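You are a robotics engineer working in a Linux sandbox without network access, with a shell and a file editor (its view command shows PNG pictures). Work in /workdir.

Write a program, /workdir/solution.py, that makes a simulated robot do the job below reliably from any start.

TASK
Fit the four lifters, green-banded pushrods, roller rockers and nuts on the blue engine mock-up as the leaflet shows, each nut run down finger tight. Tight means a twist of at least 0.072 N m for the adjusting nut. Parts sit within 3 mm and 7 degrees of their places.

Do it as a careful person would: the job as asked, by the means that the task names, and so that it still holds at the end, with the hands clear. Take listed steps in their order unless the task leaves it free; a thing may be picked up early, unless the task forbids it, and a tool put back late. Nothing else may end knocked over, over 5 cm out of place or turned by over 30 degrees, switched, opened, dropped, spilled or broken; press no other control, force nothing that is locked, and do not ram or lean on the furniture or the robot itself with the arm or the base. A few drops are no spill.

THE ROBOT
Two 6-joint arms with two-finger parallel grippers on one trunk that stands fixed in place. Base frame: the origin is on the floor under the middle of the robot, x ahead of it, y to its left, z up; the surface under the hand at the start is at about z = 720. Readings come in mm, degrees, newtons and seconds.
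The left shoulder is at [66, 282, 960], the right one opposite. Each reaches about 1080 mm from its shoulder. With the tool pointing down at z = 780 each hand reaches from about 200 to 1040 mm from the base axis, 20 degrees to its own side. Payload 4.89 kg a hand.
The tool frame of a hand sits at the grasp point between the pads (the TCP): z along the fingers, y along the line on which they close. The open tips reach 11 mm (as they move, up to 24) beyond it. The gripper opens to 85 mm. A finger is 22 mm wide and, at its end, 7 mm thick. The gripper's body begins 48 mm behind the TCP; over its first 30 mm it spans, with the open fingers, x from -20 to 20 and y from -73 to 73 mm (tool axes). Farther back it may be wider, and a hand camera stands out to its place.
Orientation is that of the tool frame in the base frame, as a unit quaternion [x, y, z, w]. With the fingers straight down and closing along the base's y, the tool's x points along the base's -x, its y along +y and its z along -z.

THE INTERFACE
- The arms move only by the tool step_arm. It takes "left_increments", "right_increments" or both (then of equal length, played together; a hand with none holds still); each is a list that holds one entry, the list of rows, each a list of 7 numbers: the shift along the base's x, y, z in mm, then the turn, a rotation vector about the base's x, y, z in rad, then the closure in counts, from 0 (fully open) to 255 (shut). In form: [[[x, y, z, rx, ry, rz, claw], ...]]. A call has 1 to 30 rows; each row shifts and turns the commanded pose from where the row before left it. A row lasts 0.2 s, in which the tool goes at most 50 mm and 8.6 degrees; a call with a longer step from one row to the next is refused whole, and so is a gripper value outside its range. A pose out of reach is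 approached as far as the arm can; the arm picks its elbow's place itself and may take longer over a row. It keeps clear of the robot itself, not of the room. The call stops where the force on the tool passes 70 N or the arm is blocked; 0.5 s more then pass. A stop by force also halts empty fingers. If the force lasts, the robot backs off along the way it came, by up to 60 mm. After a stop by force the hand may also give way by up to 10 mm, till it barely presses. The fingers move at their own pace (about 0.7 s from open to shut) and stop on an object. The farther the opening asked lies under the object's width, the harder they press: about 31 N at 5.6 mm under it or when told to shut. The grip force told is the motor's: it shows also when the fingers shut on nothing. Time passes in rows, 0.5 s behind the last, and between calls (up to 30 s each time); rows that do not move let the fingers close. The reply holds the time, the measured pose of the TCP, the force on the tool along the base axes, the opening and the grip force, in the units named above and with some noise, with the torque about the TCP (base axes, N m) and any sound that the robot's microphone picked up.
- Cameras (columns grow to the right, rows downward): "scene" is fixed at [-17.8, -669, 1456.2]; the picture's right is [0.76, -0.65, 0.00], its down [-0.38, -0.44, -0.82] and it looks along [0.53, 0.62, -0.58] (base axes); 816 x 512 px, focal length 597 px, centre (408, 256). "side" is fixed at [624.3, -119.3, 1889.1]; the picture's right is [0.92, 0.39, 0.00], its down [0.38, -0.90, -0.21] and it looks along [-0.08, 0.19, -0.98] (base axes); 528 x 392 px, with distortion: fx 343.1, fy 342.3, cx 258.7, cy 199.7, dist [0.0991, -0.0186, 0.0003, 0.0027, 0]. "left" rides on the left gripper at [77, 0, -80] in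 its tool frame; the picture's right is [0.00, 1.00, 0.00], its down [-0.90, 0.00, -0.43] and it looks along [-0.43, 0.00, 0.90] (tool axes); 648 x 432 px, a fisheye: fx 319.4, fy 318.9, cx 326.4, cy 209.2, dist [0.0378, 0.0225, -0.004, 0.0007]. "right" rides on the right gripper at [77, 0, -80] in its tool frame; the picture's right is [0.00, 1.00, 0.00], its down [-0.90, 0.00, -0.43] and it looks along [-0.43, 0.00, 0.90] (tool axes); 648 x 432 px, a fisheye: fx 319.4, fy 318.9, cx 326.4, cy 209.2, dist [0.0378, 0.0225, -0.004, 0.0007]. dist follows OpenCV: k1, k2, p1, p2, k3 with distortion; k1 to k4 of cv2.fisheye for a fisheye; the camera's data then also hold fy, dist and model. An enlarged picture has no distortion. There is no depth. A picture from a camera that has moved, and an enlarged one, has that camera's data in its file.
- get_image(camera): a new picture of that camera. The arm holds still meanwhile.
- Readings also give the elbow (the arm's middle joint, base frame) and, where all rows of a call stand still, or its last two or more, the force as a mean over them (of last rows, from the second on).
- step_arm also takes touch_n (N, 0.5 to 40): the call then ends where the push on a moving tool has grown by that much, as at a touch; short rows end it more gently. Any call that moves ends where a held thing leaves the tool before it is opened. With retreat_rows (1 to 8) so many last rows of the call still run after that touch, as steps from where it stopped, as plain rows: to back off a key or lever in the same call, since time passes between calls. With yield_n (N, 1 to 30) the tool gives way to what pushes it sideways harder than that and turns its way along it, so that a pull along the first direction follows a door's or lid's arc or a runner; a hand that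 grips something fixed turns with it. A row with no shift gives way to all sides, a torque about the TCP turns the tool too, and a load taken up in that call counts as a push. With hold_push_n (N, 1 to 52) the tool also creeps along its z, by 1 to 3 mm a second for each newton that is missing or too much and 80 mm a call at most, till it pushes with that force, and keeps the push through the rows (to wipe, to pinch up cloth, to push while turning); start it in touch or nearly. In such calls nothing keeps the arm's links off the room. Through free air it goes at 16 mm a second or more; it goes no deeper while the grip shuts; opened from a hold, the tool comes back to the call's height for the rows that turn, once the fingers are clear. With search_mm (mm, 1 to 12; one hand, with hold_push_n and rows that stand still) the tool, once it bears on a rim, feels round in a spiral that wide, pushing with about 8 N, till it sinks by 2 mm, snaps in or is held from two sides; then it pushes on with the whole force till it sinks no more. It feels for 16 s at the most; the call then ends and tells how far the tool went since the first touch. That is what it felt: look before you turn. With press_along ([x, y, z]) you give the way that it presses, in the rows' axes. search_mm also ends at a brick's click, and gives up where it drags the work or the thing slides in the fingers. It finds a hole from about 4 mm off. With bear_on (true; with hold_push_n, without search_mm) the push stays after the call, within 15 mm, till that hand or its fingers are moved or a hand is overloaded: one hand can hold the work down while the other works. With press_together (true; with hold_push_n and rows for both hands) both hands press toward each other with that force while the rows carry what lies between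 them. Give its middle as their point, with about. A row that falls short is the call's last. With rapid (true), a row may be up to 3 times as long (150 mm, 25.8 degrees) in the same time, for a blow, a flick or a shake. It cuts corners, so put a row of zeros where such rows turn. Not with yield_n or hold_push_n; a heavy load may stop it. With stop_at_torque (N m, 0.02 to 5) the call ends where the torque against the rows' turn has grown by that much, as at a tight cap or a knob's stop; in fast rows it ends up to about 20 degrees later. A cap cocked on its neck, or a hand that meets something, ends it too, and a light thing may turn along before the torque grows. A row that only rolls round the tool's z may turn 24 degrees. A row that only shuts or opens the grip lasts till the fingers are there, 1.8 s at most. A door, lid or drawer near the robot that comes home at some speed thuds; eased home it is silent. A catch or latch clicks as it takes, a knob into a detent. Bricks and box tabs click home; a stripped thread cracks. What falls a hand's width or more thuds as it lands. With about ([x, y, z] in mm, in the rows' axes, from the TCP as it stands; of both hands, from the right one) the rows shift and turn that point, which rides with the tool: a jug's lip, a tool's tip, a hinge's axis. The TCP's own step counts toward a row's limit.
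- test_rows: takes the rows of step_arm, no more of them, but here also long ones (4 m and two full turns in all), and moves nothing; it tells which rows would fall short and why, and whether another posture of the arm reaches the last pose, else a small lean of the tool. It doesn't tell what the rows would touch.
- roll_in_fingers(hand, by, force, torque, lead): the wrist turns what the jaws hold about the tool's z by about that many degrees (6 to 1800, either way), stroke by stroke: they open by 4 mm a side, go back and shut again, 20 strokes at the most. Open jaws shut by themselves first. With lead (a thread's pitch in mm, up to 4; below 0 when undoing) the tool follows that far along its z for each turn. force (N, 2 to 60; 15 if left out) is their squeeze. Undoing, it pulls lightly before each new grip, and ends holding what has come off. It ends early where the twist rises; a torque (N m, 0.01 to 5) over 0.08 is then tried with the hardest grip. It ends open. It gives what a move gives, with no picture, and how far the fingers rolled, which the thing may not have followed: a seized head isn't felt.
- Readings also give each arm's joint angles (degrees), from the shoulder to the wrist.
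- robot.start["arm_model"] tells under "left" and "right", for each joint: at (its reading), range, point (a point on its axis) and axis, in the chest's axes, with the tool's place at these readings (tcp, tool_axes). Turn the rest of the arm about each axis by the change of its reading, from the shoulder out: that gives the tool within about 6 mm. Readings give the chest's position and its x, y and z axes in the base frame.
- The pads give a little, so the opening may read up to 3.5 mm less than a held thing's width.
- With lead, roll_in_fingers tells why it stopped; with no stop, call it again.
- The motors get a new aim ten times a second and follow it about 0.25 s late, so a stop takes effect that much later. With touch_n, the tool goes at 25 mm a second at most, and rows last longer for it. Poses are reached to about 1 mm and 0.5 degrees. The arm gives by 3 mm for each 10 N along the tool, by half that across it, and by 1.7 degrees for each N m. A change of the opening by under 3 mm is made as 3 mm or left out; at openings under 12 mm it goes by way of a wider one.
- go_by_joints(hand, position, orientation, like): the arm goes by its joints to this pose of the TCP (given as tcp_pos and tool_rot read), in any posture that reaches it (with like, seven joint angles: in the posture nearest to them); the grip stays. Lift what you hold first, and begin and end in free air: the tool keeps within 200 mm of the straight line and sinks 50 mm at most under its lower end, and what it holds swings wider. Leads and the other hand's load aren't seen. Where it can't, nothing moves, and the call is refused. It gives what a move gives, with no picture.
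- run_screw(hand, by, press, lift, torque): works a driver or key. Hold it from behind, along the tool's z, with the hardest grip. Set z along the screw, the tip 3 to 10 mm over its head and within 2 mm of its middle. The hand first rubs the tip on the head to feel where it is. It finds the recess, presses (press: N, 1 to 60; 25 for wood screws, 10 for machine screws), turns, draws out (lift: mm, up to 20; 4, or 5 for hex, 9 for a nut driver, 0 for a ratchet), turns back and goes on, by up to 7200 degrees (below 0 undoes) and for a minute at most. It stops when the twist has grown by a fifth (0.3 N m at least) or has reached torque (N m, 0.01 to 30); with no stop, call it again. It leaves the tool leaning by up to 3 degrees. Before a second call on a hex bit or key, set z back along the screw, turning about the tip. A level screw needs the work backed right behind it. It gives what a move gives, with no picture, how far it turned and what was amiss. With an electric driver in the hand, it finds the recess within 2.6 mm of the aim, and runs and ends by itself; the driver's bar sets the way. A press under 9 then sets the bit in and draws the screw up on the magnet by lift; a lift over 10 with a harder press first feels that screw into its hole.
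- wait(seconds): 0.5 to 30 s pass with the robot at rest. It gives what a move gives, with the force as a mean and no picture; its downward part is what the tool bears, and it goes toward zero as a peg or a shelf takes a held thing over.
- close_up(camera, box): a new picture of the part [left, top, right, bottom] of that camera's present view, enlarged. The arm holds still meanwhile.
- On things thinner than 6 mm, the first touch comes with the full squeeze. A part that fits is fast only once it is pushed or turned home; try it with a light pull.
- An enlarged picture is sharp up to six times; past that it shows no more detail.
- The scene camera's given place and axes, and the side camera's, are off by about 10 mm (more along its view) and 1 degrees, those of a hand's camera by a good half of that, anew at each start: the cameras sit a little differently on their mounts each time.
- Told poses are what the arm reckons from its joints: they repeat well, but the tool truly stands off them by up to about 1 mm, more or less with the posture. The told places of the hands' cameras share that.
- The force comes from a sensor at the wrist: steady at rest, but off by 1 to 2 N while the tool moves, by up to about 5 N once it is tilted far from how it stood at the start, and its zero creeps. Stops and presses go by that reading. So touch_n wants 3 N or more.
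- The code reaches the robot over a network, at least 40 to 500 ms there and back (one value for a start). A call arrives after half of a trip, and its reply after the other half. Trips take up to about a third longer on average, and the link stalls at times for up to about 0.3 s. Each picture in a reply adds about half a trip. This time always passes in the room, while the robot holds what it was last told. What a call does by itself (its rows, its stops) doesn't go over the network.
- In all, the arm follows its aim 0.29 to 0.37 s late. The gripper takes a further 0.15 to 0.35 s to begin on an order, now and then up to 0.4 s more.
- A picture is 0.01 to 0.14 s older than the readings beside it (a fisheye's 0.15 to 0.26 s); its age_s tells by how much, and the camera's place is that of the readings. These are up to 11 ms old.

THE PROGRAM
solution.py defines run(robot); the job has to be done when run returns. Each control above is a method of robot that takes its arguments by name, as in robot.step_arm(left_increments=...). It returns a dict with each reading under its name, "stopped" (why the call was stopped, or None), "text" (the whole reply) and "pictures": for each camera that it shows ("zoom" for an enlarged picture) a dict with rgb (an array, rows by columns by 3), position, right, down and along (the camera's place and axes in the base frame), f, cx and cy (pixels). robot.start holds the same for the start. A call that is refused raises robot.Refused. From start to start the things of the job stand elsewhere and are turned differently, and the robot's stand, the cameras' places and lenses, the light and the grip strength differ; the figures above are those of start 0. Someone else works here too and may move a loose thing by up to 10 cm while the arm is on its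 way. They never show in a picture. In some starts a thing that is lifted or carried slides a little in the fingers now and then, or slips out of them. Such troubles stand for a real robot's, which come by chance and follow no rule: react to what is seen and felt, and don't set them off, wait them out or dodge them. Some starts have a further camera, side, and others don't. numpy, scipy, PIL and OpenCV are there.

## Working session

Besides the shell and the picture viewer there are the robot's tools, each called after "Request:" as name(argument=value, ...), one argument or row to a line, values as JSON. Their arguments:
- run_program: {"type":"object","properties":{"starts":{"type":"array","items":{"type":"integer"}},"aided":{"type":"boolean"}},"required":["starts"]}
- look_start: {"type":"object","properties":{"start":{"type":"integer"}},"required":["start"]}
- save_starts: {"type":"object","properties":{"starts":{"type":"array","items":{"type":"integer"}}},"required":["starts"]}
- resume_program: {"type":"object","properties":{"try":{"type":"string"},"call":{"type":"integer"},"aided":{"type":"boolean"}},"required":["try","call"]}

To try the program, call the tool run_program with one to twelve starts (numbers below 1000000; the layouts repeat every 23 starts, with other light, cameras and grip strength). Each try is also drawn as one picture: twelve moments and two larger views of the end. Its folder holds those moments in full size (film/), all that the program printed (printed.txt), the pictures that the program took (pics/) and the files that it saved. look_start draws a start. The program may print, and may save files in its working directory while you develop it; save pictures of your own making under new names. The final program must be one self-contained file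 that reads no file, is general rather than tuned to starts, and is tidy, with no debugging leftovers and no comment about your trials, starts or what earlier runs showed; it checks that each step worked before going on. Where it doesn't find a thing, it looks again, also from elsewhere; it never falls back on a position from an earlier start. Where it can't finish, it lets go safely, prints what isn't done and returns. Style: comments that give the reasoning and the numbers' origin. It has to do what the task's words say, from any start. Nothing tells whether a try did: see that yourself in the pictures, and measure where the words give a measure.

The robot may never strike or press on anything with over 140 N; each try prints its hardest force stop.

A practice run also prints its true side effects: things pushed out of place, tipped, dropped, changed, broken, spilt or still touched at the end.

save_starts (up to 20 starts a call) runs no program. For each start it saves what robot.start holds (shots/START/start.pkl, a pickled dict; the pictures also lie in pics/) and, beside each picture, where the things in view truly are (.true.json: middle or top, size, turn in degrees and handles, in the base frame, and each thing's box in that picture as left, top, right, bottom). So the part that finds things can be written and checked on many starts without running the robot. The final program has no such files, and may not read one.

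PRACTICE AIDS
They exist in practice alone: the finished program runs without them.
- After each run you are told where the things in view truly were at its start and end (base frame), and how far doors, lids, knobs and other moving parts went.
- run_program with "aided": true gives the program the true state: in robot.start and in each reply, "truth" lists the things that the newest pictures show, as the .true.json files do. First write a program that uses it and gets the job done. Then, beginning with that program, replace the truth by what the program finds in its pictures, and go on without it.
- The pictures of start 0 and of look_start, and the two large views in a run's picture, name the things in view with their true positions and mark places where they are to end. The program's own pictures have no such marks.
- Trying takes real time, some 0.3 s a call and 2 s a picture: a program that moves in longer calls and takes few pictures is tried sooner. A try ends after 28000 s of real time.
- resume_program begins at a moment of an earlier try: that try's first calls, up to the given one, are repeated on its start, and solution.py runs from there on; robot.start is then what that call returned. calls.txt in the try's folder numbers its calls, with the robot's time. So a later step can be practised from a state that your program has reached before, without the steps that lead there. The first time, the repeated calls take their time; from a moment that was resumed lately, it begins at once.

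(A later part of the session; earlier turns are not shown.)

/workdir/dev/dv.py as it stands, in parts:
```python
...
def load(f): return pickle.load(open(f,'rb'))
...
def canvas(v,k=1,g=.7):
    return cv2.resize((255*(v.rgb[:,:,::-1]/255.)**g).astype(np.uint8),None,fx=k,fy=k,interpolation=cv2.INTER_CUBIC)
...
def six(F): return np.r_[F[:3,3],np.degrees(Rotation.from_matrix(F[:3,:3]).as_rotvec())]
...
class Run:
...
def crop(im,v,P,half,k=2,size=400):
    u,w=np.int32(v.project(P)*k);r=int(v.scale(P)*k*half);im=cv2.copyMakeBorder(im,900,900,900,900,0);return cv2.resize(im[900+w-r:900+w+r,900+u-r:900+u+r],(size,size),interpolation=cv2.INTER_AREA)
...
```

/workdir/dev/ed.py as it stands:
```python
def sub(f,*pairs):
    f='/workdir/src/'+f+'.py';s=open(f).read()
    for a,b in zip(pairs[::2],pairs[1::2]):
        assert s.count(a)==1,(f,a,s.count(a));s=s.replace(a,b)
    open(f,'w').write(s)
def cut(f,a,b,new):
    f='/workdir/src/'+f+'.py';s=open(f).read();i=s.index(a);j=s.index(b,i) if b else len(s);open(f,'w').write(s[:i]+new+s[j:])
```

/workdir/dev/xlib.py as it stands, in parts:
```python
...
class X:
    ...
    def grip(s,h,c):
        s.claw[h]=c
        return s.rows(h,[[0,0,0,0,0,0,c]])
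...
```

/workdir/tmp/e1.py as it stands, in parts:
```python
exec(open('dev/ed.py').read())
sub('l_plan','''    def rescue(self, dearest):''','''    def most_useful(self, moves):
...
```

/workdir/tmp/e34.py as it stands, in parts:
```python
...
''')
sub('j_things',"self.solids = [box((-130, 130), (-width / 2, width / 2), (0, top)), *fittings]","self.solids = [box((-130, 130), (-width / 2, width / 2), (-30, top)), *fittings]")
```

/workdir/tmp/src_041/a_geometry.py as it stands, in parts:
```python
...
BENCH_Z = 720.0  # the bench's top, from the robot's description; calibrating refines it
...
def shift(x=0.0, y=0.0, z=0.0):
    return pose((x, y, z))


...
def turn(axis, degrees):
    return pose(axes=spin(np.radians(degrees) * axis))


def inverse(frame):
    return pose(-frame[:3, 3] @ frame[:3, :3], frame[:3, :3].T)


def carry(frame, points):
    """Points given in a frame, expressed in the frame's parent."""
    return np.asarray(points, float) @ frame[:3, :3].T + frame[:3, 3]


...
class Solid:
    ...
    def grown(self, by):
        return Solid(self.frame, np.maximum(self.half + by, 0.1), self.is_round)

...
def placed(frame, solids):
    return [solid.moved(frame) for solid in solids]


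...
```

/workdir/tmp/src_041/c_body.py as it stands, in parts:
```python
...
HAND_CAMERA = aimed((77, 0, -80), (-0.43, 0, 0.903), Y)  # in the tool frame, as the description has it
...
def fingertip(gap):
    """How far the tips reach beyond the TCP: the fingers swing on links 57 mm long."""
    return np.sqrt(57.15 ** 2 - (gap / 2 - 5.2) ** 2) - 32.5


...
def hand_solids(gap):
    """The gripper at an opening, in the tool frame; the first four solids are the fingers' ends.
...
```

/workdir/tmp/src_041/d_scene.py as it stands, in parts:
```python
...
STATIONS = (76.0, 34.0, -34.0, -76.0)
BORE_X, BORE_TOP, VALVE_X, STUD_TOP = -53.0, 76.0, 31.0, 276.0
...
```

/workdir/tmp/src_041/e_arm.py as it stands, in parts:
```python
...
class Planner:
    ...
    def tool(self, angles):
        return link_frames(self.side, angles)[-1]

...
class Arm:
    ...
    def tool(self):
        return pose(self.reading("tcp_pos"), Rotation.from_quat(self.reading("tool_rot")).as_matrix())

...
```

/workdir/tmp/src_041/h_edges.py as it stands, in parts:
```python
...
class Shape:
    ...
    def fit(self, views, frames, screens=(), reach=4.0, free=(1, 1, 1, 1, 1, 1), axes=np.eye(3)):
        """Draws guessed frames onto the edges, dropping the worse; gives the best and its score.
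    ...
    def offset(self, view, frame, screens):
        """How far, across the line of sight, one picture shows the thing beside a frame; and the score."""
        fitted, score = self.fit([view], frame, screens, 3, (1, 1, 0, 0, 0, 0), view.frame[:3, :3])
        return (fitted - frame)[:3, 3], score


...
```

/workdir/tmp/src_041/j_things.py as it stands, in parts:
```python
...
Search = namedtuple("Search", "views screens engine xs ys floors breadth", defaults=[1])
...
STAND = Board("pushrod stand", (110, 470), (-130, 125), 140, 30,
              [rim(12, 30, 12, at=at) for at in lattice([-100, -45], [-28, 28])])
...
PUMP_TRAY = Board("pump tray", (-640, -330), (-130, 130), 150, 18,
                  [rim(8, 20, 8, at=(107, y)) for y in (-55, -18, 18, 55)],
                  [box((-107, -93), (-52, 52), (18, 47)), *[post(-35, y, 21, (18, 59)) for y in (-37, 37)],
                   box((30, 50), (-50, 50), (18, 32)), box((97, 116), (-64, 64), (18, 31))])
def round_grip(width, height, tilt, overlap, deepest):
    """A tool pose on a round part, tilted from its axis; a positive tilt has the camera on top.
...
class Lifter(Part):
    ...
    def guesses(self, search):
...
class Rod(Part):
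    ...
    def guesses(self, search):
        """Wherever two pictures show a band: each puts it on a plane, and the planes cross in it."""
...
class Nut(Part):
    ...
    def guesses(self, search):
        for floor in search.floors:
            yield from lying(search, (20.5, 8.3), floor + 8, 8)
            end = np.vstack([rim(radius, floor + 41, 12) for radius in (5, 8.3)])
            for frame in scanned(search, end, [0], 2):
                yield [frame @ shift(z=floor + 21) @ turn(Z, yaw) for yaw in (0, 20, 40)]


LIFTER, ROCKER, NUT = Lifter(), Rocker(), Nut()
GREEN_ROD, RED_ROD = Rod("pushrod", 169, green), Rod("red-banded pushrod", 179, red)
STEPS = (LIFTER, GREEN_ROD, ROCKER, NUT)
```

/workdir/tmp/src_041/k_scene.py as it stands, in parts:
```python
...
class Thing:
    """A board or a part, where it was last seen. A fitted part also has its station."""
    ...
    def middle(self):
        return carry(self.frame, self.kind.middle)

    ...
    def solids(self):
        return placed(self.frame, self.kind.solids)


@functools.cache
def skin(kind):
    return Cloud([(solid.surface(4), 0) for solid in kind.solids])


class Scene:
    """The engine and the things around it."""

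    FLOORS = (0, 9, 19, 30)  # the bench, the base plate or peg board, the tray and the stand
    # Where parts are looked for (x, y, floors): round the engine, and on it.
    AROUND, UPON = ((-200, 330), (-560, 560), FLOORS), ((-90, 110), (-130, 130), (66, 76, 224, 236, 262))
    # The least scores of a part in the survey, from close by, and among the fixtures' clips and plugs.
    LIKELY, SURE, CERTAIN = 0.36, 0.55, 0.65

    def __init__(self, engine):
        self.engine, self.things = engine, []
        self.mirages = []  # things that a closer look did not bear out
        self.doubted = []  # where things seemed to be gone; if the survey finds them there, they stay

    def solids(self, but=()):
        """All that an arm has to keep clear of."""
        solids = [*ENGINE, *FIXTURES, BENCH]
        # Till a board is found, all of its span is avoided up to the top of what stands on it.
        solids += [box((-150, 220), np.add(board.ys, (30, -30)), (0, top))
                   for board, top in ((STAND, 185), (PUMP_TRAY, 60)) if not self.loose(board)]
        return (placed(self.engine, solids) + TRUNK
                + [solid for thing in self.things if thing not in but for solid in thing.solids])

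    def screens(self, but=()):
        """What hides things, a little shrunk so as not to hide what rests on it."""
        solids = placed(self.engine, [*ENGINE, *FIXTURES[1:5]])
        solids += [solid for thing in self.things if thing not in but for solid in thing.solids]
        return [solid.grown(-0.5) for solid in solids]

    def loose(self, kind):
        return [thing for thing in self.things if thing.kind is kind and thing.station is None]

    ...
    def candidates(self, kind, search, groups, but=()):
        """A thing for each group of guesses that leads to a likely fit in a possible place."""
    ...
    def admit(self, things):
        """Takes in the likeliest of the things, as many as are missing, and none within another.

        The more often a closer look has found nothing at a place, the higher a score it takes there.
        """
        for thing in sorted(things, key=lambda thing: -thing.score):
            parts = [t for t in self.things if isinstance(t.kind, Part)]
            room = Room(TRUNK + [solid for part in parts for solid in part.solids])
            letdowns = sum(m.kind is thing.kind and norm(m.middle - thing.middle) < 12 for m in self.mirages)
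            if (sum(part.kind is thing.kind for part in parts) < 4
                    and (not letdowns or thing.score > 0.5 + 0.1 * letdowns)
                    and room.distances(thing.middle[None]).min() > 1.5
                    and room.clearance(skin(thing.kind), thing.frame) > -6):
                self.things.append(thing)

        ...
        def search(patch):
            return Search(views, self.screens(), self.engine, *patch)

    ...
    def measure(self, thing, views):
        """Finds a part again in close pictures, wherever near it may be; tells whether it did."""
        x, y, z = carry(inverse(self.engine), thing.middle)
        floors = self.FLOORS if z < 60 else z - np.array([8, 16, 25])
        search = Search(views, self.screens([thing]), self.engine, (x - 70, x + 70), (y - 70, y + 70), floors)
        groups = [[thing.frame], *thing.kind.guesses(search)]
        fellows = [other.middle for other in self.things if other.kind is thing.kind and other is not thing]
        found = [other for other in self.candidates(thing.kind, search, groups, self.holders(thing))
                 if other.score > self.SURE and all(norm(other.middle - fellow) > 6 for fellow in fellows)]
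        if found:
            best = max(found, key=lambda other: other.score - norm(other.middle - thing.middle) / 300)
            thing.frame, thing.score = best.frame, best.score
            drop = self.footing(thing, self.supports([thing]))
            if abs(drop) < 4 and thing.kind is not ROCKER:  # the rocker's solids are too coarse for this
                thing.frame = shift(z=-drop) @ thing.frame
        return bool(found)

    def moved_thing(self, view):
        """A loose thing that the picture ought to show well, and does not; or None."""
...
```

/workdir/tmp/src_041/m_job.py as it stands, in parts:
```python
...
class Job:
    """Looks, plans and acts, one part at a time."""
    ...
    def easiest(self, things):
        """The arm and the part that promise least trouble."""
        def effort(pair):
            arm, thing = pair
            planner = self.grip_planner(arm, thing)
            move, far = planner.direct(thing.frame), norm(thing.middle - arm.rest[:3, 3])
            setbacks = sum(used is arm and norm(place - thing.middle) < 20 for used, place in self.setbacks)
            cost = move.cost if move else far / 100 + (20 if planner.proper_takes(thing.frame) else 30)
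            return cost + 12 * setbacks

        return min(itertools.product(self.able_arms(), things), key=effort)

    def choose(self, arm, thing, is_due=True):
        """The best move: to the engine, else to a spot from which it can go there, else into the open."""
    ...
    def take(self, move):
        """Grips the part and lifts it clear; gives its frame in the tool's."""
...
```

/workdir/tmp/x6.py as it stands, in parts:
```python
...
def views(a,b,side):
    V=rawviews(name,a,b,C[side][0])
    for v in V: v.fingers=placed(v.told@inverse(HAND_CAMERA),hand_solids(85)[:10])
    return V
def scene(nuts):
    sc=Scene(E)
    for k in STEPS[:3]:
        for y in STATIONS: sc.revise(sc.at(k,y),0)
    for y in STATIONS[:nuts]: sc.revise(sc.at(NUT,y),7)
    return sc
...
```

```bash
cd /workdir && cat > tmp/x8.py <<'E'
__name__='x';exec(open('tmp/x6.py').read())
v=views(910,910,0)[0];tool=v.told@inverse(HAND_CAMERA);v.fingers=placed(tool,hand_solids(16.3)[:10])
print(tool[:3,3],fingertip(18))
for ov in (6.5,5,3.5,2,1):
    g=round_grip(18,14,-90,ov,6);F=tool@inverse(g)
    e,s=max((NUT.shape.offset(v,F@a,()) for a in NUT.turns[:4]),key=lambda p:p[1])
    print(ov,inverse(g)[:3,3],e@tool[:3,:3],round(s,2))
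V=views(880,888,0);print([x.n for x in V]);sc=scene(1)
G=[shift(396,-114,737)@turn(Z,-117)@turn(Y,t)@turn(Z,r) for t in (70,80,90,100,110) for r in(0,30)]
F,s=NUT.fit(V,G,[]);print(F[:3,3],F[:3,2],s)
v2=views(896,896,0)[0];t2=v2.told@inverse(HAND_CAMERA);print('pre-grasp',(inverse(t2)@F)[:3,3],t2[:3,2])
cv2.imwrite('tmp/x8.png',np.hstack([crop(canvas(v,2),v,carry(tool,[5,0,22]),30,2,450),crop(canvas(V[0],2),V[0],F[:3,3],40,2,450),crop(canvas(v2,2),v2,F[:3,3],40,2,450)]))
E
python -W ignore tmp/x8.py
```

```text
[ 497.86   49.65 1049.26] 24.523525846794143
6.5 [14.    0.   18.52] [ 1.1  -0.77  0.52] 0.61
5 [14.    0.   19.52] [ 0.75 -0.75  0.35] 0.66
3.5 [14.    0.   21.02] [ 0.43 -0.64  0.2 ] 0.7
2 [14.    0.   22.52] [-0.13 -0.61 -0.06] 0.71
1 [14.    0.   23.52] [-0.39 -0.61 -0.18] 0.7
[881, 883, 885, 888]
[ 392.91 -116.77  740.02] [-0.4  -0.56  0.73] 0.17155376571378708
pre-grasp [13.01  3.77 65.29] [ 0.51 -0.25 -0.82]
```

View /workdir/tmp/x8.png

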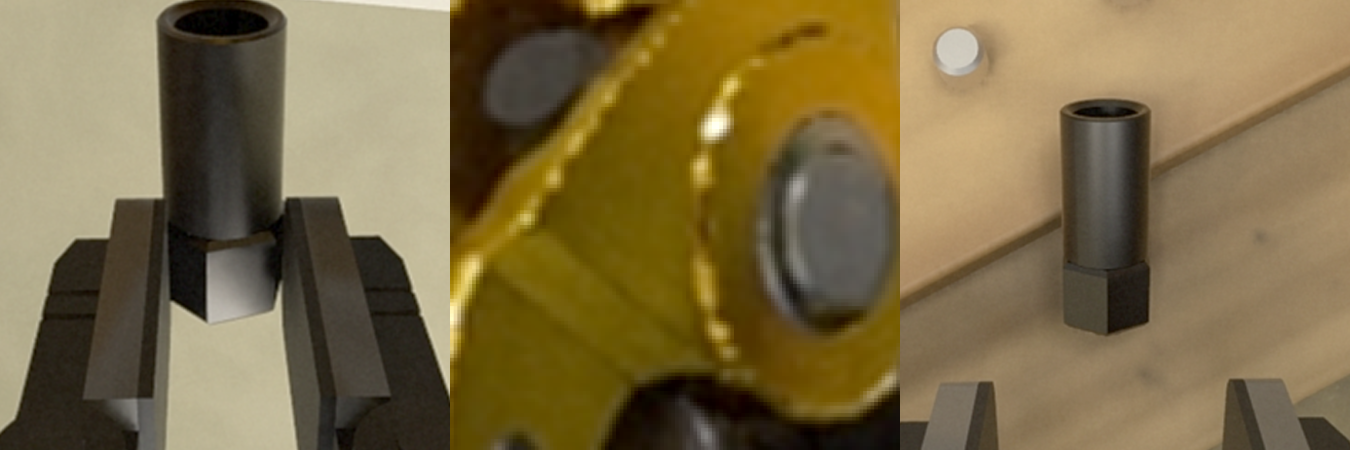

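```bash
cd /workdir && cat > tmp/e2.py <<'E'
exec(open('dev/ed.py').read())
sub('k_scene','''        return placed(self.frame, self.kind.solids)

''','''        return placed(self.frame, self.kind.solids)

    @property
    def core(self):
        """The solids that no other part can be in: a nut can sink into a fitted rocker's pocket."""
        return [solid.grown(-5 * (self.kind is ROCKER and self.station is not None)) for solid in self.solids]

''',
'''    AROUND, UPON = ((-200, 330), (-560, 560), FLOORS), ((-90, 110), (-130, 130), (66, 76, 224, 236, 262))
''','''    AROUND = (-200, 330), (-560, 560), FLOORS
    UPON = (-90, 110), (-130, 130), (66, BORE_TOP, 224, 236, 262, STUD_TOP)
''',
'''                    + [solid for thing in self.things if thing not in but for solid in thing.solids])

    def footing''','''                    + [solid for thing in self.things if thing not in but for solid in thing.core])

    def footing''',
'''for part in parts for solid in part.solids])''','''for part in parts for solid in part.core])''',
'''            if abs(drop) < 4 and thing.kind is not ROCKER:  # the rocker's solids are too coarse for this
''','''            # The solids of a rocker, and of all that stands on the head, are too coarse for this.
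            if abs(drop) < 4 and thing.kind is not ROCKER and z < 255:
''')
sub('j_things','''                yield [frame @ shift(z=floor + 21) @ turn(Z, yaw) for yaw in (0, 20, 40)]
''','''                yield [frame @ shift(z=floor + 21) @ turn(Z, yaw) for yaw in (0, 20, 40)]
        if max(search.floors) > STUD_TOP - 20:  # it may also sit cocked, with its mouth on a stud's tip
            for y in STATIONS:
                yield [search.engine @ shift(0, y, STUD_TOP - 4) @ turn(Z, yaw) @ turn(Y, lean) @ shift(z=21)
                       for lean in range(10, 90, 15) for yaw in range(0, 360, 20)]
''')
sub('m_job','''        """The arm and the part that promise least trouble."""''','''        """The arm and the part that promise least trouble. One on the head is in the way, and goes first."""''',
'''            return cost + 12 * setbacks
''','''            return cost + 12 * setbacks - 10 * (thing.middle[2] > BENCH_Z + 220)
''')
E
python tmp/e2.py; cat > tmp/x9.py <<'E'
__name__='x';exec(open('tmp/x6.py').read())
V=views(919,945,0);sc=scene(1);t0=time.time()
S=Search(V,sc.screens(),sc.engine,*sc.UPON)
c=sc.candidates(NUT,S,NUT.guesses(S))
print(round(time.time()-t0),[(carry(inverse(E),t.middle).round().tolist(),round(float(t.score),2)) for t in sorted(c,key=lambda t:-t.score)])
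sc.admit(c);print([(carry(inverse(E),t.middle).round().tolist(),round(float(t.score),2)) for t in sc.loose(NUT)])
t=sc.loose(NUT)[0]
for x in sc.loose(NUT)[1:]: sc.things.remove(x)
W=views(1169,1173,0);print(sc.measure(t,W),t.middle,t.score,[sc.moved_thing(v) for v in W])
r=Run.__new__(Run);r.start=load('shots/0/start.pkl');j=Job(r);j.scene=sc
sc.things+=[Thing(STAND,E@shift(-5,270)),Thing(PUMP_TRAY,E@shift(40,-500))]
for a in j.arms:
    a.engine=E
for a in j.arms:
    m=j.choose(a,t);print(a.side,m and (m.station,round(m.cost,1),six(m.grip.tool).round(),m.take.gap))
E
python -W ignore tmp/x9.py
```

```text
7 [([12.0, -78.0, 288.0], 0.79), ([-34.0, 65.0, 220.0], 0.56), ([16.0, -35.0, 274.0], 0.55), ([16.0, -82.0, 285.0], 0.52), ([31.0, -104.0, 247.0], 0.48), ([-33.0, 49.0, 213.0], 0.48), ([1.0, 32.0, 279.0], 0.46), ([-28.0, 1.0, 227.0], 0.43), ([14.0, -5.0, 232.0], 0.41), ([20.0, 36.0, 276.0], 0.4), ([15.0, 33.0, 282.0], 0.39), ([-20.0, -62.0, 262.0], 0.39), ([15.0, -35.0, 280.0], 0.39), ([-3.0, -1.0, 245.0], 0.39), ([6.0, -1.0, 267.0], 0.38), ([-53.0, 121.0, 83.0], 0.38), ([-37.0, -43.0, 229.0], 0.37), ([-55.0, -93.0, 90.0], 0.37), ([10.0, -1.0, 248.0], 0.36)]
[([12.0, -78.0, 288.0], 0.79), ([-34.0, 65.0, 220.0], 0.56), ([31.0, -104.0, 247.0], 0.48)]
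True [ 530.49   41.93 1007.69] 0.9389743975700242 [None, None, None]
left (34.0, np.float64(6.7), array([  11.,    0.,   29.,   -0., -145.,   -0.]), 31)
right (34.0, np.float64(6.7), array([   7.,    0.,   31.,   -0., -160.,   -0.]), 31)
```

```bash
cd /workdir && ls && ls src keep dev && cmp solution.py keep/solution_041.py && echo same && cat src/*.py > /tmp/new.py && diff /tmp/new.py solution.py; wc -l src/*.py
```

```text
dev
keep
pics
runs
shots
solution.py
src
start0
tmp
dev:
ba0.py
ba1.py
cam0.py
cam1.py
dv.py
e1.py
e10.py
e11.py
e2.py
e3.py
e4.py
e5.py
e6.py
e7.py
e8.py
e9.py
ed.py
fake.py
hook.py
lg.sh
mk.sh
mont.py
probe2.py
probe_arm.py
res.py
smoke.py
sum.py
xlib.py

keep:
701
solution_041.py

src:
a_geometry.py
b_view.py
c_body.py
d_scene.py
e_arm.py
h_edges.py
i_engine.py
j_things.py
k_scene.py
l_plan.py
m_job.py
same
1300,1303d1299
<         if max(search.floors) > STUD_TOP - 20:  # it may also sit cocked, with its mouth on a stud's tip
<             for y in STATIONS:
<                 yield [search.engine @ shift(0, y, STUD_TOP - 4) @ turn(Z, yaw) @ turn(Y, lean) @ shift(z=21)
<                        for lean in range(10, 90, 15) for yaw in range(0, 360, 20)]
1328,1332d1323
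<     @property
<     def core(self):
<         """The solids that no other part can be in: a nut can sink into a fitted rocker's pocket."""
<         return [solid.grown(-5 * (self.kind is ROCKER and self.station is not None)) for solid in self.solids]
< 
1344,1345c1335
<     AROUND = (-200, 330), (-560, 560), FLOORS
<     UPON = (-90, 110), (-130, 130), (66, BORE_TOP, 224, 236, 262, STUD_TOP)
---
>     AROUND, UPON = ((-200, 330), (-560, 560), FLOORS), ((-90, 110), (-130, 130), (66, 76, 224, 236, 262))
1402c1392
<                     + [solid for thing in self.things if thing not in but for solid in thing.core])
---
>                     + [solid for thing in self.things if thing not in but for solid in thing.solids])
1437c1427
<             room = Room(TRUNK + [solid for part in parts for solid in part.core])
---
>             room = Room(TRUNK + [solid for part in parts for solid in part.solids])
1485,1486c1475
<             # The solids of a rocker, and of all that stands on the head, are too coarse for this.
<             if abs(drop) < 4 and thing.kind is not ROCKER and z < 255:
---
>             if abs(drop) < 4 and thing.kind is not ROCKER:  # the rocker's solids are too coarse for this
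1982c1971
<         """The arm and the part that promise least trouble. One on the head is in the way, and goes first."""
---
>         """The arm and the part that promise least trouble."""
1989c1978
<             return cost + 12 * setbacks - 10 * (thing.middle[2] > BENCH_Z + 220)
---
>             return cost + 12 * setbacks
   176 src/a_geometry.py
    58 src/b_view.py
    99 src/c_body.py
    39 src/d_scene.py
   340 src/e_arm.py
   248 src/h_edges.py
    81 src/i_engine.py
   267 src/j_things.py
   216 src/k_scene.py
   257 src/l_plan.py
   473 src/m_job.py
  2254 total
```

```bash
cd /workdir && cat src/m_job.py
```

```text
# ------------------------------------------------------------------------------------- the job

# The directions from which a camera may look at something.
DIRECTIONS = np.vstack([Z] + [unit(ring(np.tan(np.radians(lean)), 1, 12)) for lean in (12, 24, 36, 48, 62)])
# Camera places in the engine's frame for the left hand (mirrored for the right), each with a roll.
# Those for calibrating differ widely in roll and tilt: that tells the camera's seat from the
# engine's place. Those for the survey list the middles of the patches of bench that they picture.
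ENGINE_EYES = [((-210, 0, 440), 0), ((-90, 160, 490), -60), ((30, 30, 540), -90), ((-40, 0, 540), 0),
               ((-90, -160, 490), 60), ((130, 60, 520), 90)]
BESIDE, BEYOND = [(-70, 270), (130, 270)], [(-50, 470), (130, 470)]
SURVEY_EYES = [((-170, 80, 450), 0, [(-120, 0), (-100, 220)]), ((-90, 270, 420), 0, BESIDE),
               ((30, 440, 400), -60, BESIDE + BEYOND), ((170, 290, 420), 60, BESIDE + BEYOND),
               ((170, 90, 490), 90, [(180, 0), (180, 220)])]


def count_through(items, test):
    """How many items there are up to and including the last one that passes the test."""
    return max((k + 1 for k, item in enumerate(items) if test(item)), default=0)


class Job:
    """Looks, plans and acts, one part at a time."""

    def __init__(self, robot):
        self.robot, self.scene = robot, None
        self.arms = [Arm(robot, side) for side in ("left", "right")]
        self.holding = None  # the move under way, from the grip until the release
        self.held = None  # meanwhile, the part's frame in the tool's
        self.is_stale = True  # whether the bench has to be surveyed (again)
        self.setbacks = []  # (arm, place) of each part that an arm did not get on with
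        self.failed = []  # the tool poses of the grips and releases that went wrong

    def other(self, arm):
        return self.arms[arm is self.arms[0]]

    # ----- getting about

    def planner(self, arm, load=(), but=()):
        other = self.other(arm)
        room = Room(self.scene.solids(but) + arm_solids(other.side, other.angles))
        return Planner(arm.side, room, round(arm.gap), load)

    def go(self, arm, goal, load=(), but=(), midway=None):
        """Takes the hand to a pose, by feel where it is tight. `midway` is called shortly before."""
        planner = self.planner(arm, load, but)
        out, back = planner.way_out(arm.aim) or [arm.aim], planner.way_out(goal)
        way = back and planner.clearance(goal) > -5 and planner.route(out[-1], back[-1])
        if not way:
            raise Trouble(f"there is no free way for the {arm.side} arm")
        poses = planner.paced(way)
        narrow = count_through(poses, lambda tool: planner.clearance(tool) < 7)
        arm.creep(out[1:] + poses[:narrow], 12)
        # Midway is where the hand last dips below the top of the engine's head, 235 mm up.
        high = max(narrow, count_through(poses, lambda tool: not midway or tool[2, 3] > BENCH_Z + 235))
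        arm.travel(poses[narrow:high])
        if midway:
            midway()
        arm.travel(poses[high:])
        # Rows are relative, so the reckoned aim can drift from the robot's. Here, at rest in free
        # air, the reading is within 1 mm of the true aim; going only part way averages that out.
        arm.aim = between(arm.aim, arm.tool, 0.6)
        arm.creep(back[-2::-1], 6)

    def park(self, arm):
        if norm((arm.rest - arm.tool)[:3, 3]) > 10:
            self.go(arm, arm.rest)

    # ----- looking

    def aim_camera(self, arm, point, eyes, roll=None):
        """Takes the camera to the best place in reach among (cost, eye) pairs; tells if it did."""
        options = []
        for (cost, eye), degrees in itertools.product(eyes, range(-180, 180, 30)):
            # The point is put 8 degrees above the picture's middle, away from the fingers.
            camera = aimed(eye, point - eye, (self.scene.engine @ turn(Z, degrees))[:3, 1]) @ turn(X, -8)
            tool = camera @ inverse(HAND_CAMERA @ arm.mount)
            angles = posture(arm.side, tool, 3)
            if angles is not None:
                effort = 0.2 * norm(angles - arm.angles) if roll is None else 0.5 * abs(degrees - roll)
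                options.append((cost + effort, tool))
        if options and not self.holding:
            self.park(self.other(arm))
        planner = self.planner(arm)
        opened = Planner(arm.side, planner.room, 85)
        tools = (tool for _, tool in sorted(options, key=lambda option: option[0]) if opened.clearance(tool, 26) > 25)
        for tool in itertools.islice(tools, 3):
            with contextlib.suppress(Trouble):
                self.go(arm, tool)
                arm.set_gap(85)
                return True
        return False

    def look_from(self, arm, eye, roll, points, width):
        """Pictures of points from about a place, all in the engine's frame; none if out of reach."""
        eye, points = carry(self.scene.engine, eye), carry(self.scene.engine, points)
        wanted, far = unit(unit(eye - points).mean(0)), norm(eye - points).mean()
        middle = eye - far * wanted
        eyes = [(3 * angle(way, wanted), middle + far * way) for way in (wanted, *DIRECTIONS)
                if angle(way, wanted) < 30]
        return [arm.picture(point, width) for point in points] if self.aim_camera(arm, middle, eyes, roll) else []

    def look_closely(self, arm, things, width, count, along=0 * Z):
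        """Pictures of things from well apart, from where little hides them, and maybe along an axis."""
        middle = np.mean([thing.middle for thing in things], 0)
        marks = np.vstack([carry(thing.frame, thing.kind.shape.points[::3]) for thing in things])
        screens, views = self.scene.screens(things), []
        if self.holding:
            screens += placed(self.holding.arm.tool, hand_solids(self.holding.arm.gap))
        covered = np.array([hidden(middle + 400 * way, marks, screens).mean() for way in DIRECTIONS])
        for _ in range(count):
            apart = [min([angle(way, view.eye - middle) for view in views] + [45]) for way in DIRECTIONS]
            eyes = [(250 * (share - abs(way @ along)) - 2.5 * degrees + abs(angle(way, Z) - 26) + far / 5,
                     middle + far * way)
                    for way, share, degrees in zip(DIRECTIONS, covered, apart) for far in (220, 290, 370, 460)
                    if degrees > 10 and share < covered.min() + 0.5]
            if self.aim_camera(arm, middle, eyes):
                views.append(arm.picture(middle, width))
        return views

    def find_engine(self):
        """Finds the engine roughly by its colour; then each hand measures it and its own camera."""
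        cameras = self.robot.start["pictures"]
        frame, area = find_blue_engine([View(picture) for picture in cameras.values()])
        if area < 15000:  # square mm; the block shows about three times that
            for arm in self.arms:
                arm.travel(arm.line(shift(z=max(0, arm.rest[2, 3] - arm.aim[2, 3])) @ arm.aim, 12))
                arm.travel(arm.line(arm.rest, 12))
            frame, area = find_blue_engine([View(arm.call("get_image", camera=name)["pictures"][name])
                                            for name in cameras])
        if area < 8000:
            raise Trouble("the blue engine is not to be seen")
        self.scene = Scene(frame)
        for arm in sorted(self.arms, key=lambda arm: norm((arm.rest - frame)[:3, 3])):
            sign = 1 if arm.side == "left" else -1
            views = [view for (x, y, z), roll in ENGINE_EYES
                     for view in self.look_from(arm, (x, sign * y, z), sign * roll, [(5, 0, 210)], 300)]
            sightings = [(view, engine_in(view, self.scene.engine)) for view in views]
            sightings = [pair for pair in sightings if pair[1] is not None]
            if len(sightings) >= 3:
                arm.mount, arm.engine = calibrate(sightings)
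                self.scene.engine = between(self.able_arms()[0].engine, self.able_arms()[-1].engine, 0.5)
        if not self.able_arms():
            raise Trouble("neither hand's camera could measure the engine")

    def able_arms(self):
        return [arm for arm in self.arms if arm.engine is not None]

    def nearest_arm(self):
        return min(self.able_arms(), key=lambda arm: norm((arm.rest - self.scene.engine)[:3, 3]))

    def inspect(self, arm, kind, stations):
        """Looks at some stations, and sees at all four whether the topmost part sits in its place.

        Whatever is not as expected gets a look of its own before it is believed. Gives the pictures.
        """
        scene = self.scene
        views = self.look_closely(arm, [scene.at(kind, y) for y in stations], 280, 3)
        things = [scene.at(kind, y) for y in STATIONS]
        things += [scene.at(under, y) for under in STEPS[:STEPS.index(kind)][-1:] for y in scene.open_stations(kind)]
        for thing in things:
            depth = scene.depth_in_seat(thing, views, arm.engine)
            if (depth is None) == (thing in scene.things) or thing.is_tight and depth < kind.run - 2.5:
                closer = self.look_closely(arm, [thing], thing.kind.field, 4)
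                if len(closer) > 1:
                    scene.revise(thing, scene.depth_in_seat(thing, closer, arm.engine))
                    self.is_stale |= thing not in scene.things
        return views

    def survey(self, kind):
        """Pictures the engine and the bench round it; while something is missing, also from elsewhere."""
        views = self.inspect(self.nearest_arm(), kind, STATIONS)
        for jitter in (0, 45):
            for sign, (eye, roll, patches) in itertools.product((1, -1), SURVEY_EYES):
                eye = np.multiply(eye, (1, sign, 1)) + RANDOM.normal(0, jitter, 3) * (1, 1, 0)
                for arm in self.able_arms()[::sign]:
                    pictures = self.look_from(arm, eye, sign * roll, [(x, sign * y, 0) for x, y in patches], 330)
                    views += pictures
                    if pictures:
                        break
            self.scene.take_stock(views)
            if self.scene.is_complete():
                break
        self.is_stale = False

    def glance(self, arm, point, width=450):
        """A picture that bears out that nothing round a point has been moved since it was found."""
        view = arm.picture(point, width)
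        moved = self.scene.moved_thing(view)
        if moved:
            raise Trouble(f"a {moved.kind.name} is no longer where it was seen")
        return view

    # ----- deciding

    def grip_planner(self, arm, thing):
        return GripPlanner(self.scene, arm, self.other(arm), thing, self.failed)

    def easiest(self, things):
        """The arm and the part that promise least trouble. One on the head is in the way, and goes first."""
        def effort(pair):
            arm, thing = pair
            planner = self.grip_planner(arm, thing)
            move, far = planner.direct(thing.frame), norm(thing.middle - arm.rest[:3, 3])
            setbacks = sum(used is arm and norm(place - thing.middle) < 20 for used, place in self.setbacks)
            cost = move.cost if move else far / 100 + (20 if planner.proper_takes(thing.frame) else 30)
            return cost + 12 * setbacks - 10 * (thing.middle[2] > BENCH_Z + 220)

        return min(itertools.product(self.able_arms(), things), key=effort)

    def choose(self, arm, thing, is_due=True):
        """The best move: to the engine, else to a spot from which it can go there, else into the open."""
        planner, stopgaps = self.grip_planner(arm, thing), []
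        move = is_due and planner.direct(thing.frame)
        if move:
            return move
        onward = [planner] + [self.grip_planner(other, thing) for other in self.able_arms() if other is not arm]
        for move in itertools.islice(planner.relays(thing.frame), 40):
            if any(next_planner.direct(move.put.frames[0]) for next_planner in onward):
                return move
            stopgaps.append(move)
        return planner.most_useful(sorted(stopgaps, key=lambda move: move.cost))

    def examine(self, arm, thing, looks=3):
        """Measures a part from close by, and sees that its neighbours are still in their places."""
        views = self.look_closely(arm, [thing], thing.kind.field, looks)
        if len(views) < 2:
            raise Trouble(f"the {arm.side} camera can't get near the {thing.kind.name}")
        if not self.scene.measure(thing, views):
            self.scene.mirages.append(thing)
            raise Trouble(f"no {thing.kind.name} is where one was seen")
        self.glance(arm, thing.middle)

    def plan(self, arm, thing):
        """Measures a part and finds a move that helps with it; or None.

        Each setback with a part that no proper grip reaches lets a tighter pinch pass. Once both
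        arms have had their turn, the part that fences it in is laid aside instead.
        """
        tries = sum(norm(place - thing.middle) < 20 for _, place in self.setbacks)
        self.setbacks.append((arm, thing.middle))  # it counts if the part is found here again
        self.examine(arm, thing, 5 if tries else 3)
        move, fence = self.choose(arm, thing), self.scene.neighbour(thing)
        if not move and fence and tries > 1:
            self.examine(arm, fence)
            move = self.choose(arm, fence, is_due=False)
        return move or self.grip_planner(arm, thing).rescue(3.5 + tries ** 2)

    # ----- handling a part

    def take(self, move):
        """Grips the part and lifts it clear; gives its frame in the tool's."""
        arm, thing, berth, name = move.arm, move.thing, move.take, move.thing.kind.name
        grasp, *_, lifted = [frame @ move.grip.tool for frame in berth.frames]
        arm.set_gap(berth.gap)
        self.go(arm, shift(*berth.away) @ grasp, midway=lambda: self.glance(arm, thing.middle))
        # A last look shows if it is still there, and takes out the arm's error in this posture.
        view = self.glance(arm, carry(grasp, 18 * Z), 170)
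        error, score = thing.kind.shape.offset(view, thing.frame, self.scene.screens([thing]))
        if score > 0.5 and norm(error) > 3:  # more than the arm and the camera can be off together
            raise Trouble(f"the {name} has shifted")
        error *= score > 0.5
        # The height is corrected only a little: the tips end just above the bench or a thin part.
        goal = shift(*error[:2], np.clip(error[2], -0.5, 0.5 if move.grip.width < 20 else 3)) @ grasp
        goal = goal @ shift(z=thing.kind.extra_bite)
        # A touch within the last 6 mm is what the part lies on, and only wants easing off.
        if arm.feel(shift(*berth.away / 8) @ goal):
            raise Trouble(f"the fingers met something on the way to the {name}")
        if arm.feel(goal):
            arm.slide(shift(*berth.away / 80) @ arm.aim)
        else:
            arm.trim(goal)
        arm.set_gap(0)
        gap = arm.gap
        if gap < 5 or abs(gap - move.grip.width + 1) > move.grip.slack:  # the pads give a little
            arm.set_gap(berth.gap)
            raise Trouble(f"the fingers shut to {gap:.1f} mm, which is not on the {name}")
        self.holding, self.held = move, inverse(arm.tool) @ shift(*error) @ berth.frames[0]
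        arm.creep(arm.line(lifted @ inverse(grasp) @ arm.aim, 4), 15)
        return self.held

    def check_hold(self, move):
        if move.arm.gap < 5:  # the thinnest part, a rod, is 8 mm across
            raise Trouble(f"the {move.thing.kind.name} has slipped out of the fingers")

    def in_hand(self, move, held, is_doubted):
        """The part's frame in the tool's: it may have slid or swivelled between the pads.

        The hand's own camera shows if it has, but judges depth too poorly to tell how. For that
        the other hand comes and looks.
        """
        arm, thing, nominal = move.arm, move.thing, inverse(move.grip.tool)
        kind, other = thing.kind, self.other(arm)

        def squared(frame):  # the pads centre the part and set it square to them
            axis = int(abs(nominal[1, 2]) < 0.5) + 1
            was, now = (np.degrees(np.arctan2(f[0, axis], f[2, axis])) for f in (nominal, frame))
            return pose((frame[0, 3], nominal[1, 3], frame[2, 3]), (turn(Y, now - was) @ nominal)[:3, :3])

        thing.frame = arm.tool @ squared(held)
        views = [arm.picture(carry(arm.tool, 15 * Z + held[:3, 3] / 2), kind.field)]
        error, score = max((kind.shape.offset(views[0], thing.frame @ about, ()) for about in kind.turns[:4]),
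                           key=lambda pair: pair[1])
        if score > 0.4 and norm(error) < 1.5 and not is_doubted:
            return squared(inverse(arm.tool) @ shift(*error) @ thing.frame)
        for view in self.look_closely(other, [thing], kind.field, 2 * (other in self.able_arms()), arm.tool[:3, 1]):
            view.frame = arm.engine @ inverse(other.engine) @ view.frame  # as the holding arm reckons
            view.fingers += placed(arm.tool, hand_solids(arm.gap))
            views.append(view)
        self.park(other)
        pads = shift(z=fingertip(move.grip.width) - 6)
        guesses = [arm.tool @ pads @ shift(x, 0, z) @ turn(Y, swivel) @ inverse(pads) @ squared(held) @ about
                   for x, z, swivel in lattice(range(-18, 19, 6), range(-18, 31, 6), [0, -4, 4, -10, 10, -22, 22])
                   for about in kind.turns[:3:2]]
        frame, score = kind.shape.fit(views, guesses, self.scene.screens([thing]), 4, (1, 1, 1, 0.01, 1, 0.01),
                                      arm.tool[:3, :3])
        return squared(inverse(arm.tool) @ frame if score > 0.3 and len(views) > 1 else held)

    def bring(self, move, held):
        """Carries the part to where its way in begins."""
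        load = placed(held, move.thing.kind.solids)
        self.go(move.arm, move.put.frames[-1] @ move.grip.tool, load, [move.thing])
        self.check_hold(move)

    def leave(self, move):
        """Lets go and draws the hand back."""
        move.arm.set_gap(max(move.put.gap, move.arm.gap + 5))
        self.holding = None
        move.arm.creep(move.arm.line(shift(*move.put.away) @ move.arm.aim, 4), 12)

    def set_down(self, move, held):
        """Lowers the part onto its spot till it touches, and lets go."""
        self.bring(move, held)
        tool = move.put.frames[0] @ inverse(held)
        if move.arm.feel(shift(z=-4) @ tool):
            move.arm.slide(shift(z=0.5) @ move.arm.aim)
        move.thing.frame = move.arm.tool @ held
        self.leave(move)

    def insert(self, move, held):
        """Lowers the part into its place by feel, and lets go only once it is down."""
        arm, thing, kind = move.arm, move.thing, move.thing.kind
        self.bring(move, held)
        for attempt in range(3):
            held = self.held = self.in_hand(move, held, attempt > 0)
            release, down, *_, above = [frame @ inverse(held) for frame in move.put.frames]
            if min(map(self.planner(arm, but=[thing]).clearance, (release, down, above))) < -2:
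                raise Trouble(f"the {kind.name} has slid too far in the fingers")
            arm.creep(arm.line(above, 3), 8)
            arm.trim(shift(z=kind.entry) @ down)
            arm.feel(shift(z=-2 - (arm.tool - down)[2, 3]) @ arm.aim)
            self.check_hold(move)
            # What has caught on a rim is pressed lightly, then felt in. A rod would only swivel.
            for options in [] if kind is GREEN_ROD else [{}, {"search_mm": 5}]:
                if (arm.tool - down)[2, 3] > 4:
                    arm.press_down(**options)
                    self.check_hold(move)
            if (arm.tool - down)[2, 3] < max(4, kind.entry / 4):
                if kind is GREEN_ROD:  # it went in upright, and is now leant into its guide fork
                    arm.travel(arm.line(shift(z=0.5) @ release @ inverse(down) @ arm.aim, 4))
                thing.station = move.station
                self.scene.revise(thing, 0)
                self.leave(move)
                return
            arm.slide(shift(z=(above - arm.aim)[2, 3]) @ arm.aim)
        raise Trouble(f"the {kind.name} did not go down into its place")

    def tighten(self, arm, nut):
        """Runs a nut down from straight above until the twist rises, and tries that twist again."""
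        top = arm.engine @ shift(y=nut.station) @ NUT.seat
        # The tips end 2 mm up the hexagon, and so stay 4 mm above the rocker at the end.
        tools = [top @ turn(Z, yaw) @ DOWN @ shift(z=-9 - fingertip(17)) for yaw in range(0, 360, 30)]
        tools = [tool for tool in tools  # the wrist needs room for its strokes
                 if all(posture(arm.side, tool @ turn(Z, degrees)) is not None for degrees in (-70, 0, 70))]
        if not tools:
            raise Trouble("the nut is out of reach from above")
        tool = shift(z=nut.frame[2, 3] - top[2, 3]) @ min(tools, key=lambda tool: abs(posture(arm.side, tool)[5]))
        self.park(self.other(arm))
        self.go(arm, shift(z=35) @ tool)
        arm.set_gap(27)
        arm.trim(shift(z=16) @ tool)
        if arm.feel(shift(z=-16) @ arm.aim):
            raise Trouble("the fingers met something beside the nut")
        for _ in range(6):
            # 0.12 N m is well over the 0.072 asked for, yet no more than fingers give. The lead
            # is that of a rocker stud's thread, 24 turns to the inch.
            degrees, is_stopped = arm.roll(by=1200, force=15, torque=0.12, lead=1.06)
            if is_stopped and degrees < 60:
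                nut.is_tight = True
                break
        nut.frame = self.scene.engine @ shift(y=nut.station, z=-NUT.run) @ NUT.seat
        arm.slide(shift(z=40) @ arm.aim)
        if not nut.is_tight:
            raise Trouble("the nut did not come tight")

    # ----- the steps of the leaflet

    def fit(self, arm, thing):
        """Fits a part, if need be by way of a better place to take it from."""
        for _ in range(4):
            move = self.plan(arm, thing)
            if not move:
                return
            self.failed += [berth.frames[0] @ move.grip.tool for berth in (move.take, move.put)]
            held = self.take(move)
            (self.set_down if move.station is None else self.insert)(move, held)
            del self.failed[-2:]  # it went well
            if move.station is not None:
                self.setbacks.clear()
                self.inspect(arm, thing.kind, [move.station])
                return
            arm, _ = self.easiest([thing])

    def advance(self, kind):
        """Does the next thing that a step needs."""
        if self.is_stale:
            self.survey(kind)
            return
        slack = [nut for nut in self.scene.fitted(NUT) if not nut.is_tight]
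        if slack:
            self.tighten(self.nearest_arm(), slack[0])
            self.inspect(self.nearest_arm(), NUT, [slack[0].station])
        elif self.scene.loose(kind):
            self.fit(*self.easiest(self.scene.loose(kind)))
        else:
            self.scene.mirages.clear()  # one of them may have been real after all
            raise Trouble(f"no more {kind.name}s are to be seen")

    def recover(self):
        """Puts back what a hand still holds. After that, nothing is taken to be where it was."""
        move, self.is_stale = self.holding, True
        if move and move.arm.gap > 5:
            with contextlib.suppress(Trouble):
                self.set_down(move._replace(put=move.take), self.held)
        if self.holding:
            self.scene.revise(move.thing, None)
            self.holding = None
            if move.arm.gap > 5:  # it can't go back, so it is lowered onto whatever is below
                move.arm.feel(shift(z=BENCH_Z - move.arm.aim[2, 3]) @ move.arm.aim)
            move.arm.set_gap(move.arm.gap + 6)

    def assemble(self):
        """Works through the leaflet's steps, till twenty rounds in a row have brought nothing."""
        self.find_engine()
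        best, idle = 0, 0
        while any(map(self.scene.lacking, STEPS)):
            try:
                self.advance(next(filter(self.scene.lacking, STEPS)))
            except Trouble as trouble:
                print(f"Trying again, as {trouble}.")
                with contextlib.suppress(Trouble):
                    self.recover()
            best, idle = (self.scene.progress(), 0) if self.scene.progress() > best else (best, idle + 1)
            self.is_stale |= idle % 6 == 5  # what seems to be in the way may not be there at all
            if idle == 20:
                raise Trouble("it makes no more headway")


def run(robot):
    """Does the job, says how it went, and takes the hands clear."""
    job = Job(robot)
    try:
        job.assemble()
        print("All sixteen parts are fitted, and the nuts are tight.")
    except Trouble as trouble:
        counts = [job.scene.lacking(kind) if job.scene else len(STATIONS) for kind in STEPS]
        print(f"Giving up, as {trouble}. Not done: "
              + ", ".join(f"{count} {kind.name}(s)" for count, kind in zip(counts, STEPS) if count))
    if job.scene:
        for arm in job.arms * 2:  # twice, in case one arm barred the other's way
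            with contextlib.suppress(Trouble):
                job.park(arm)
```

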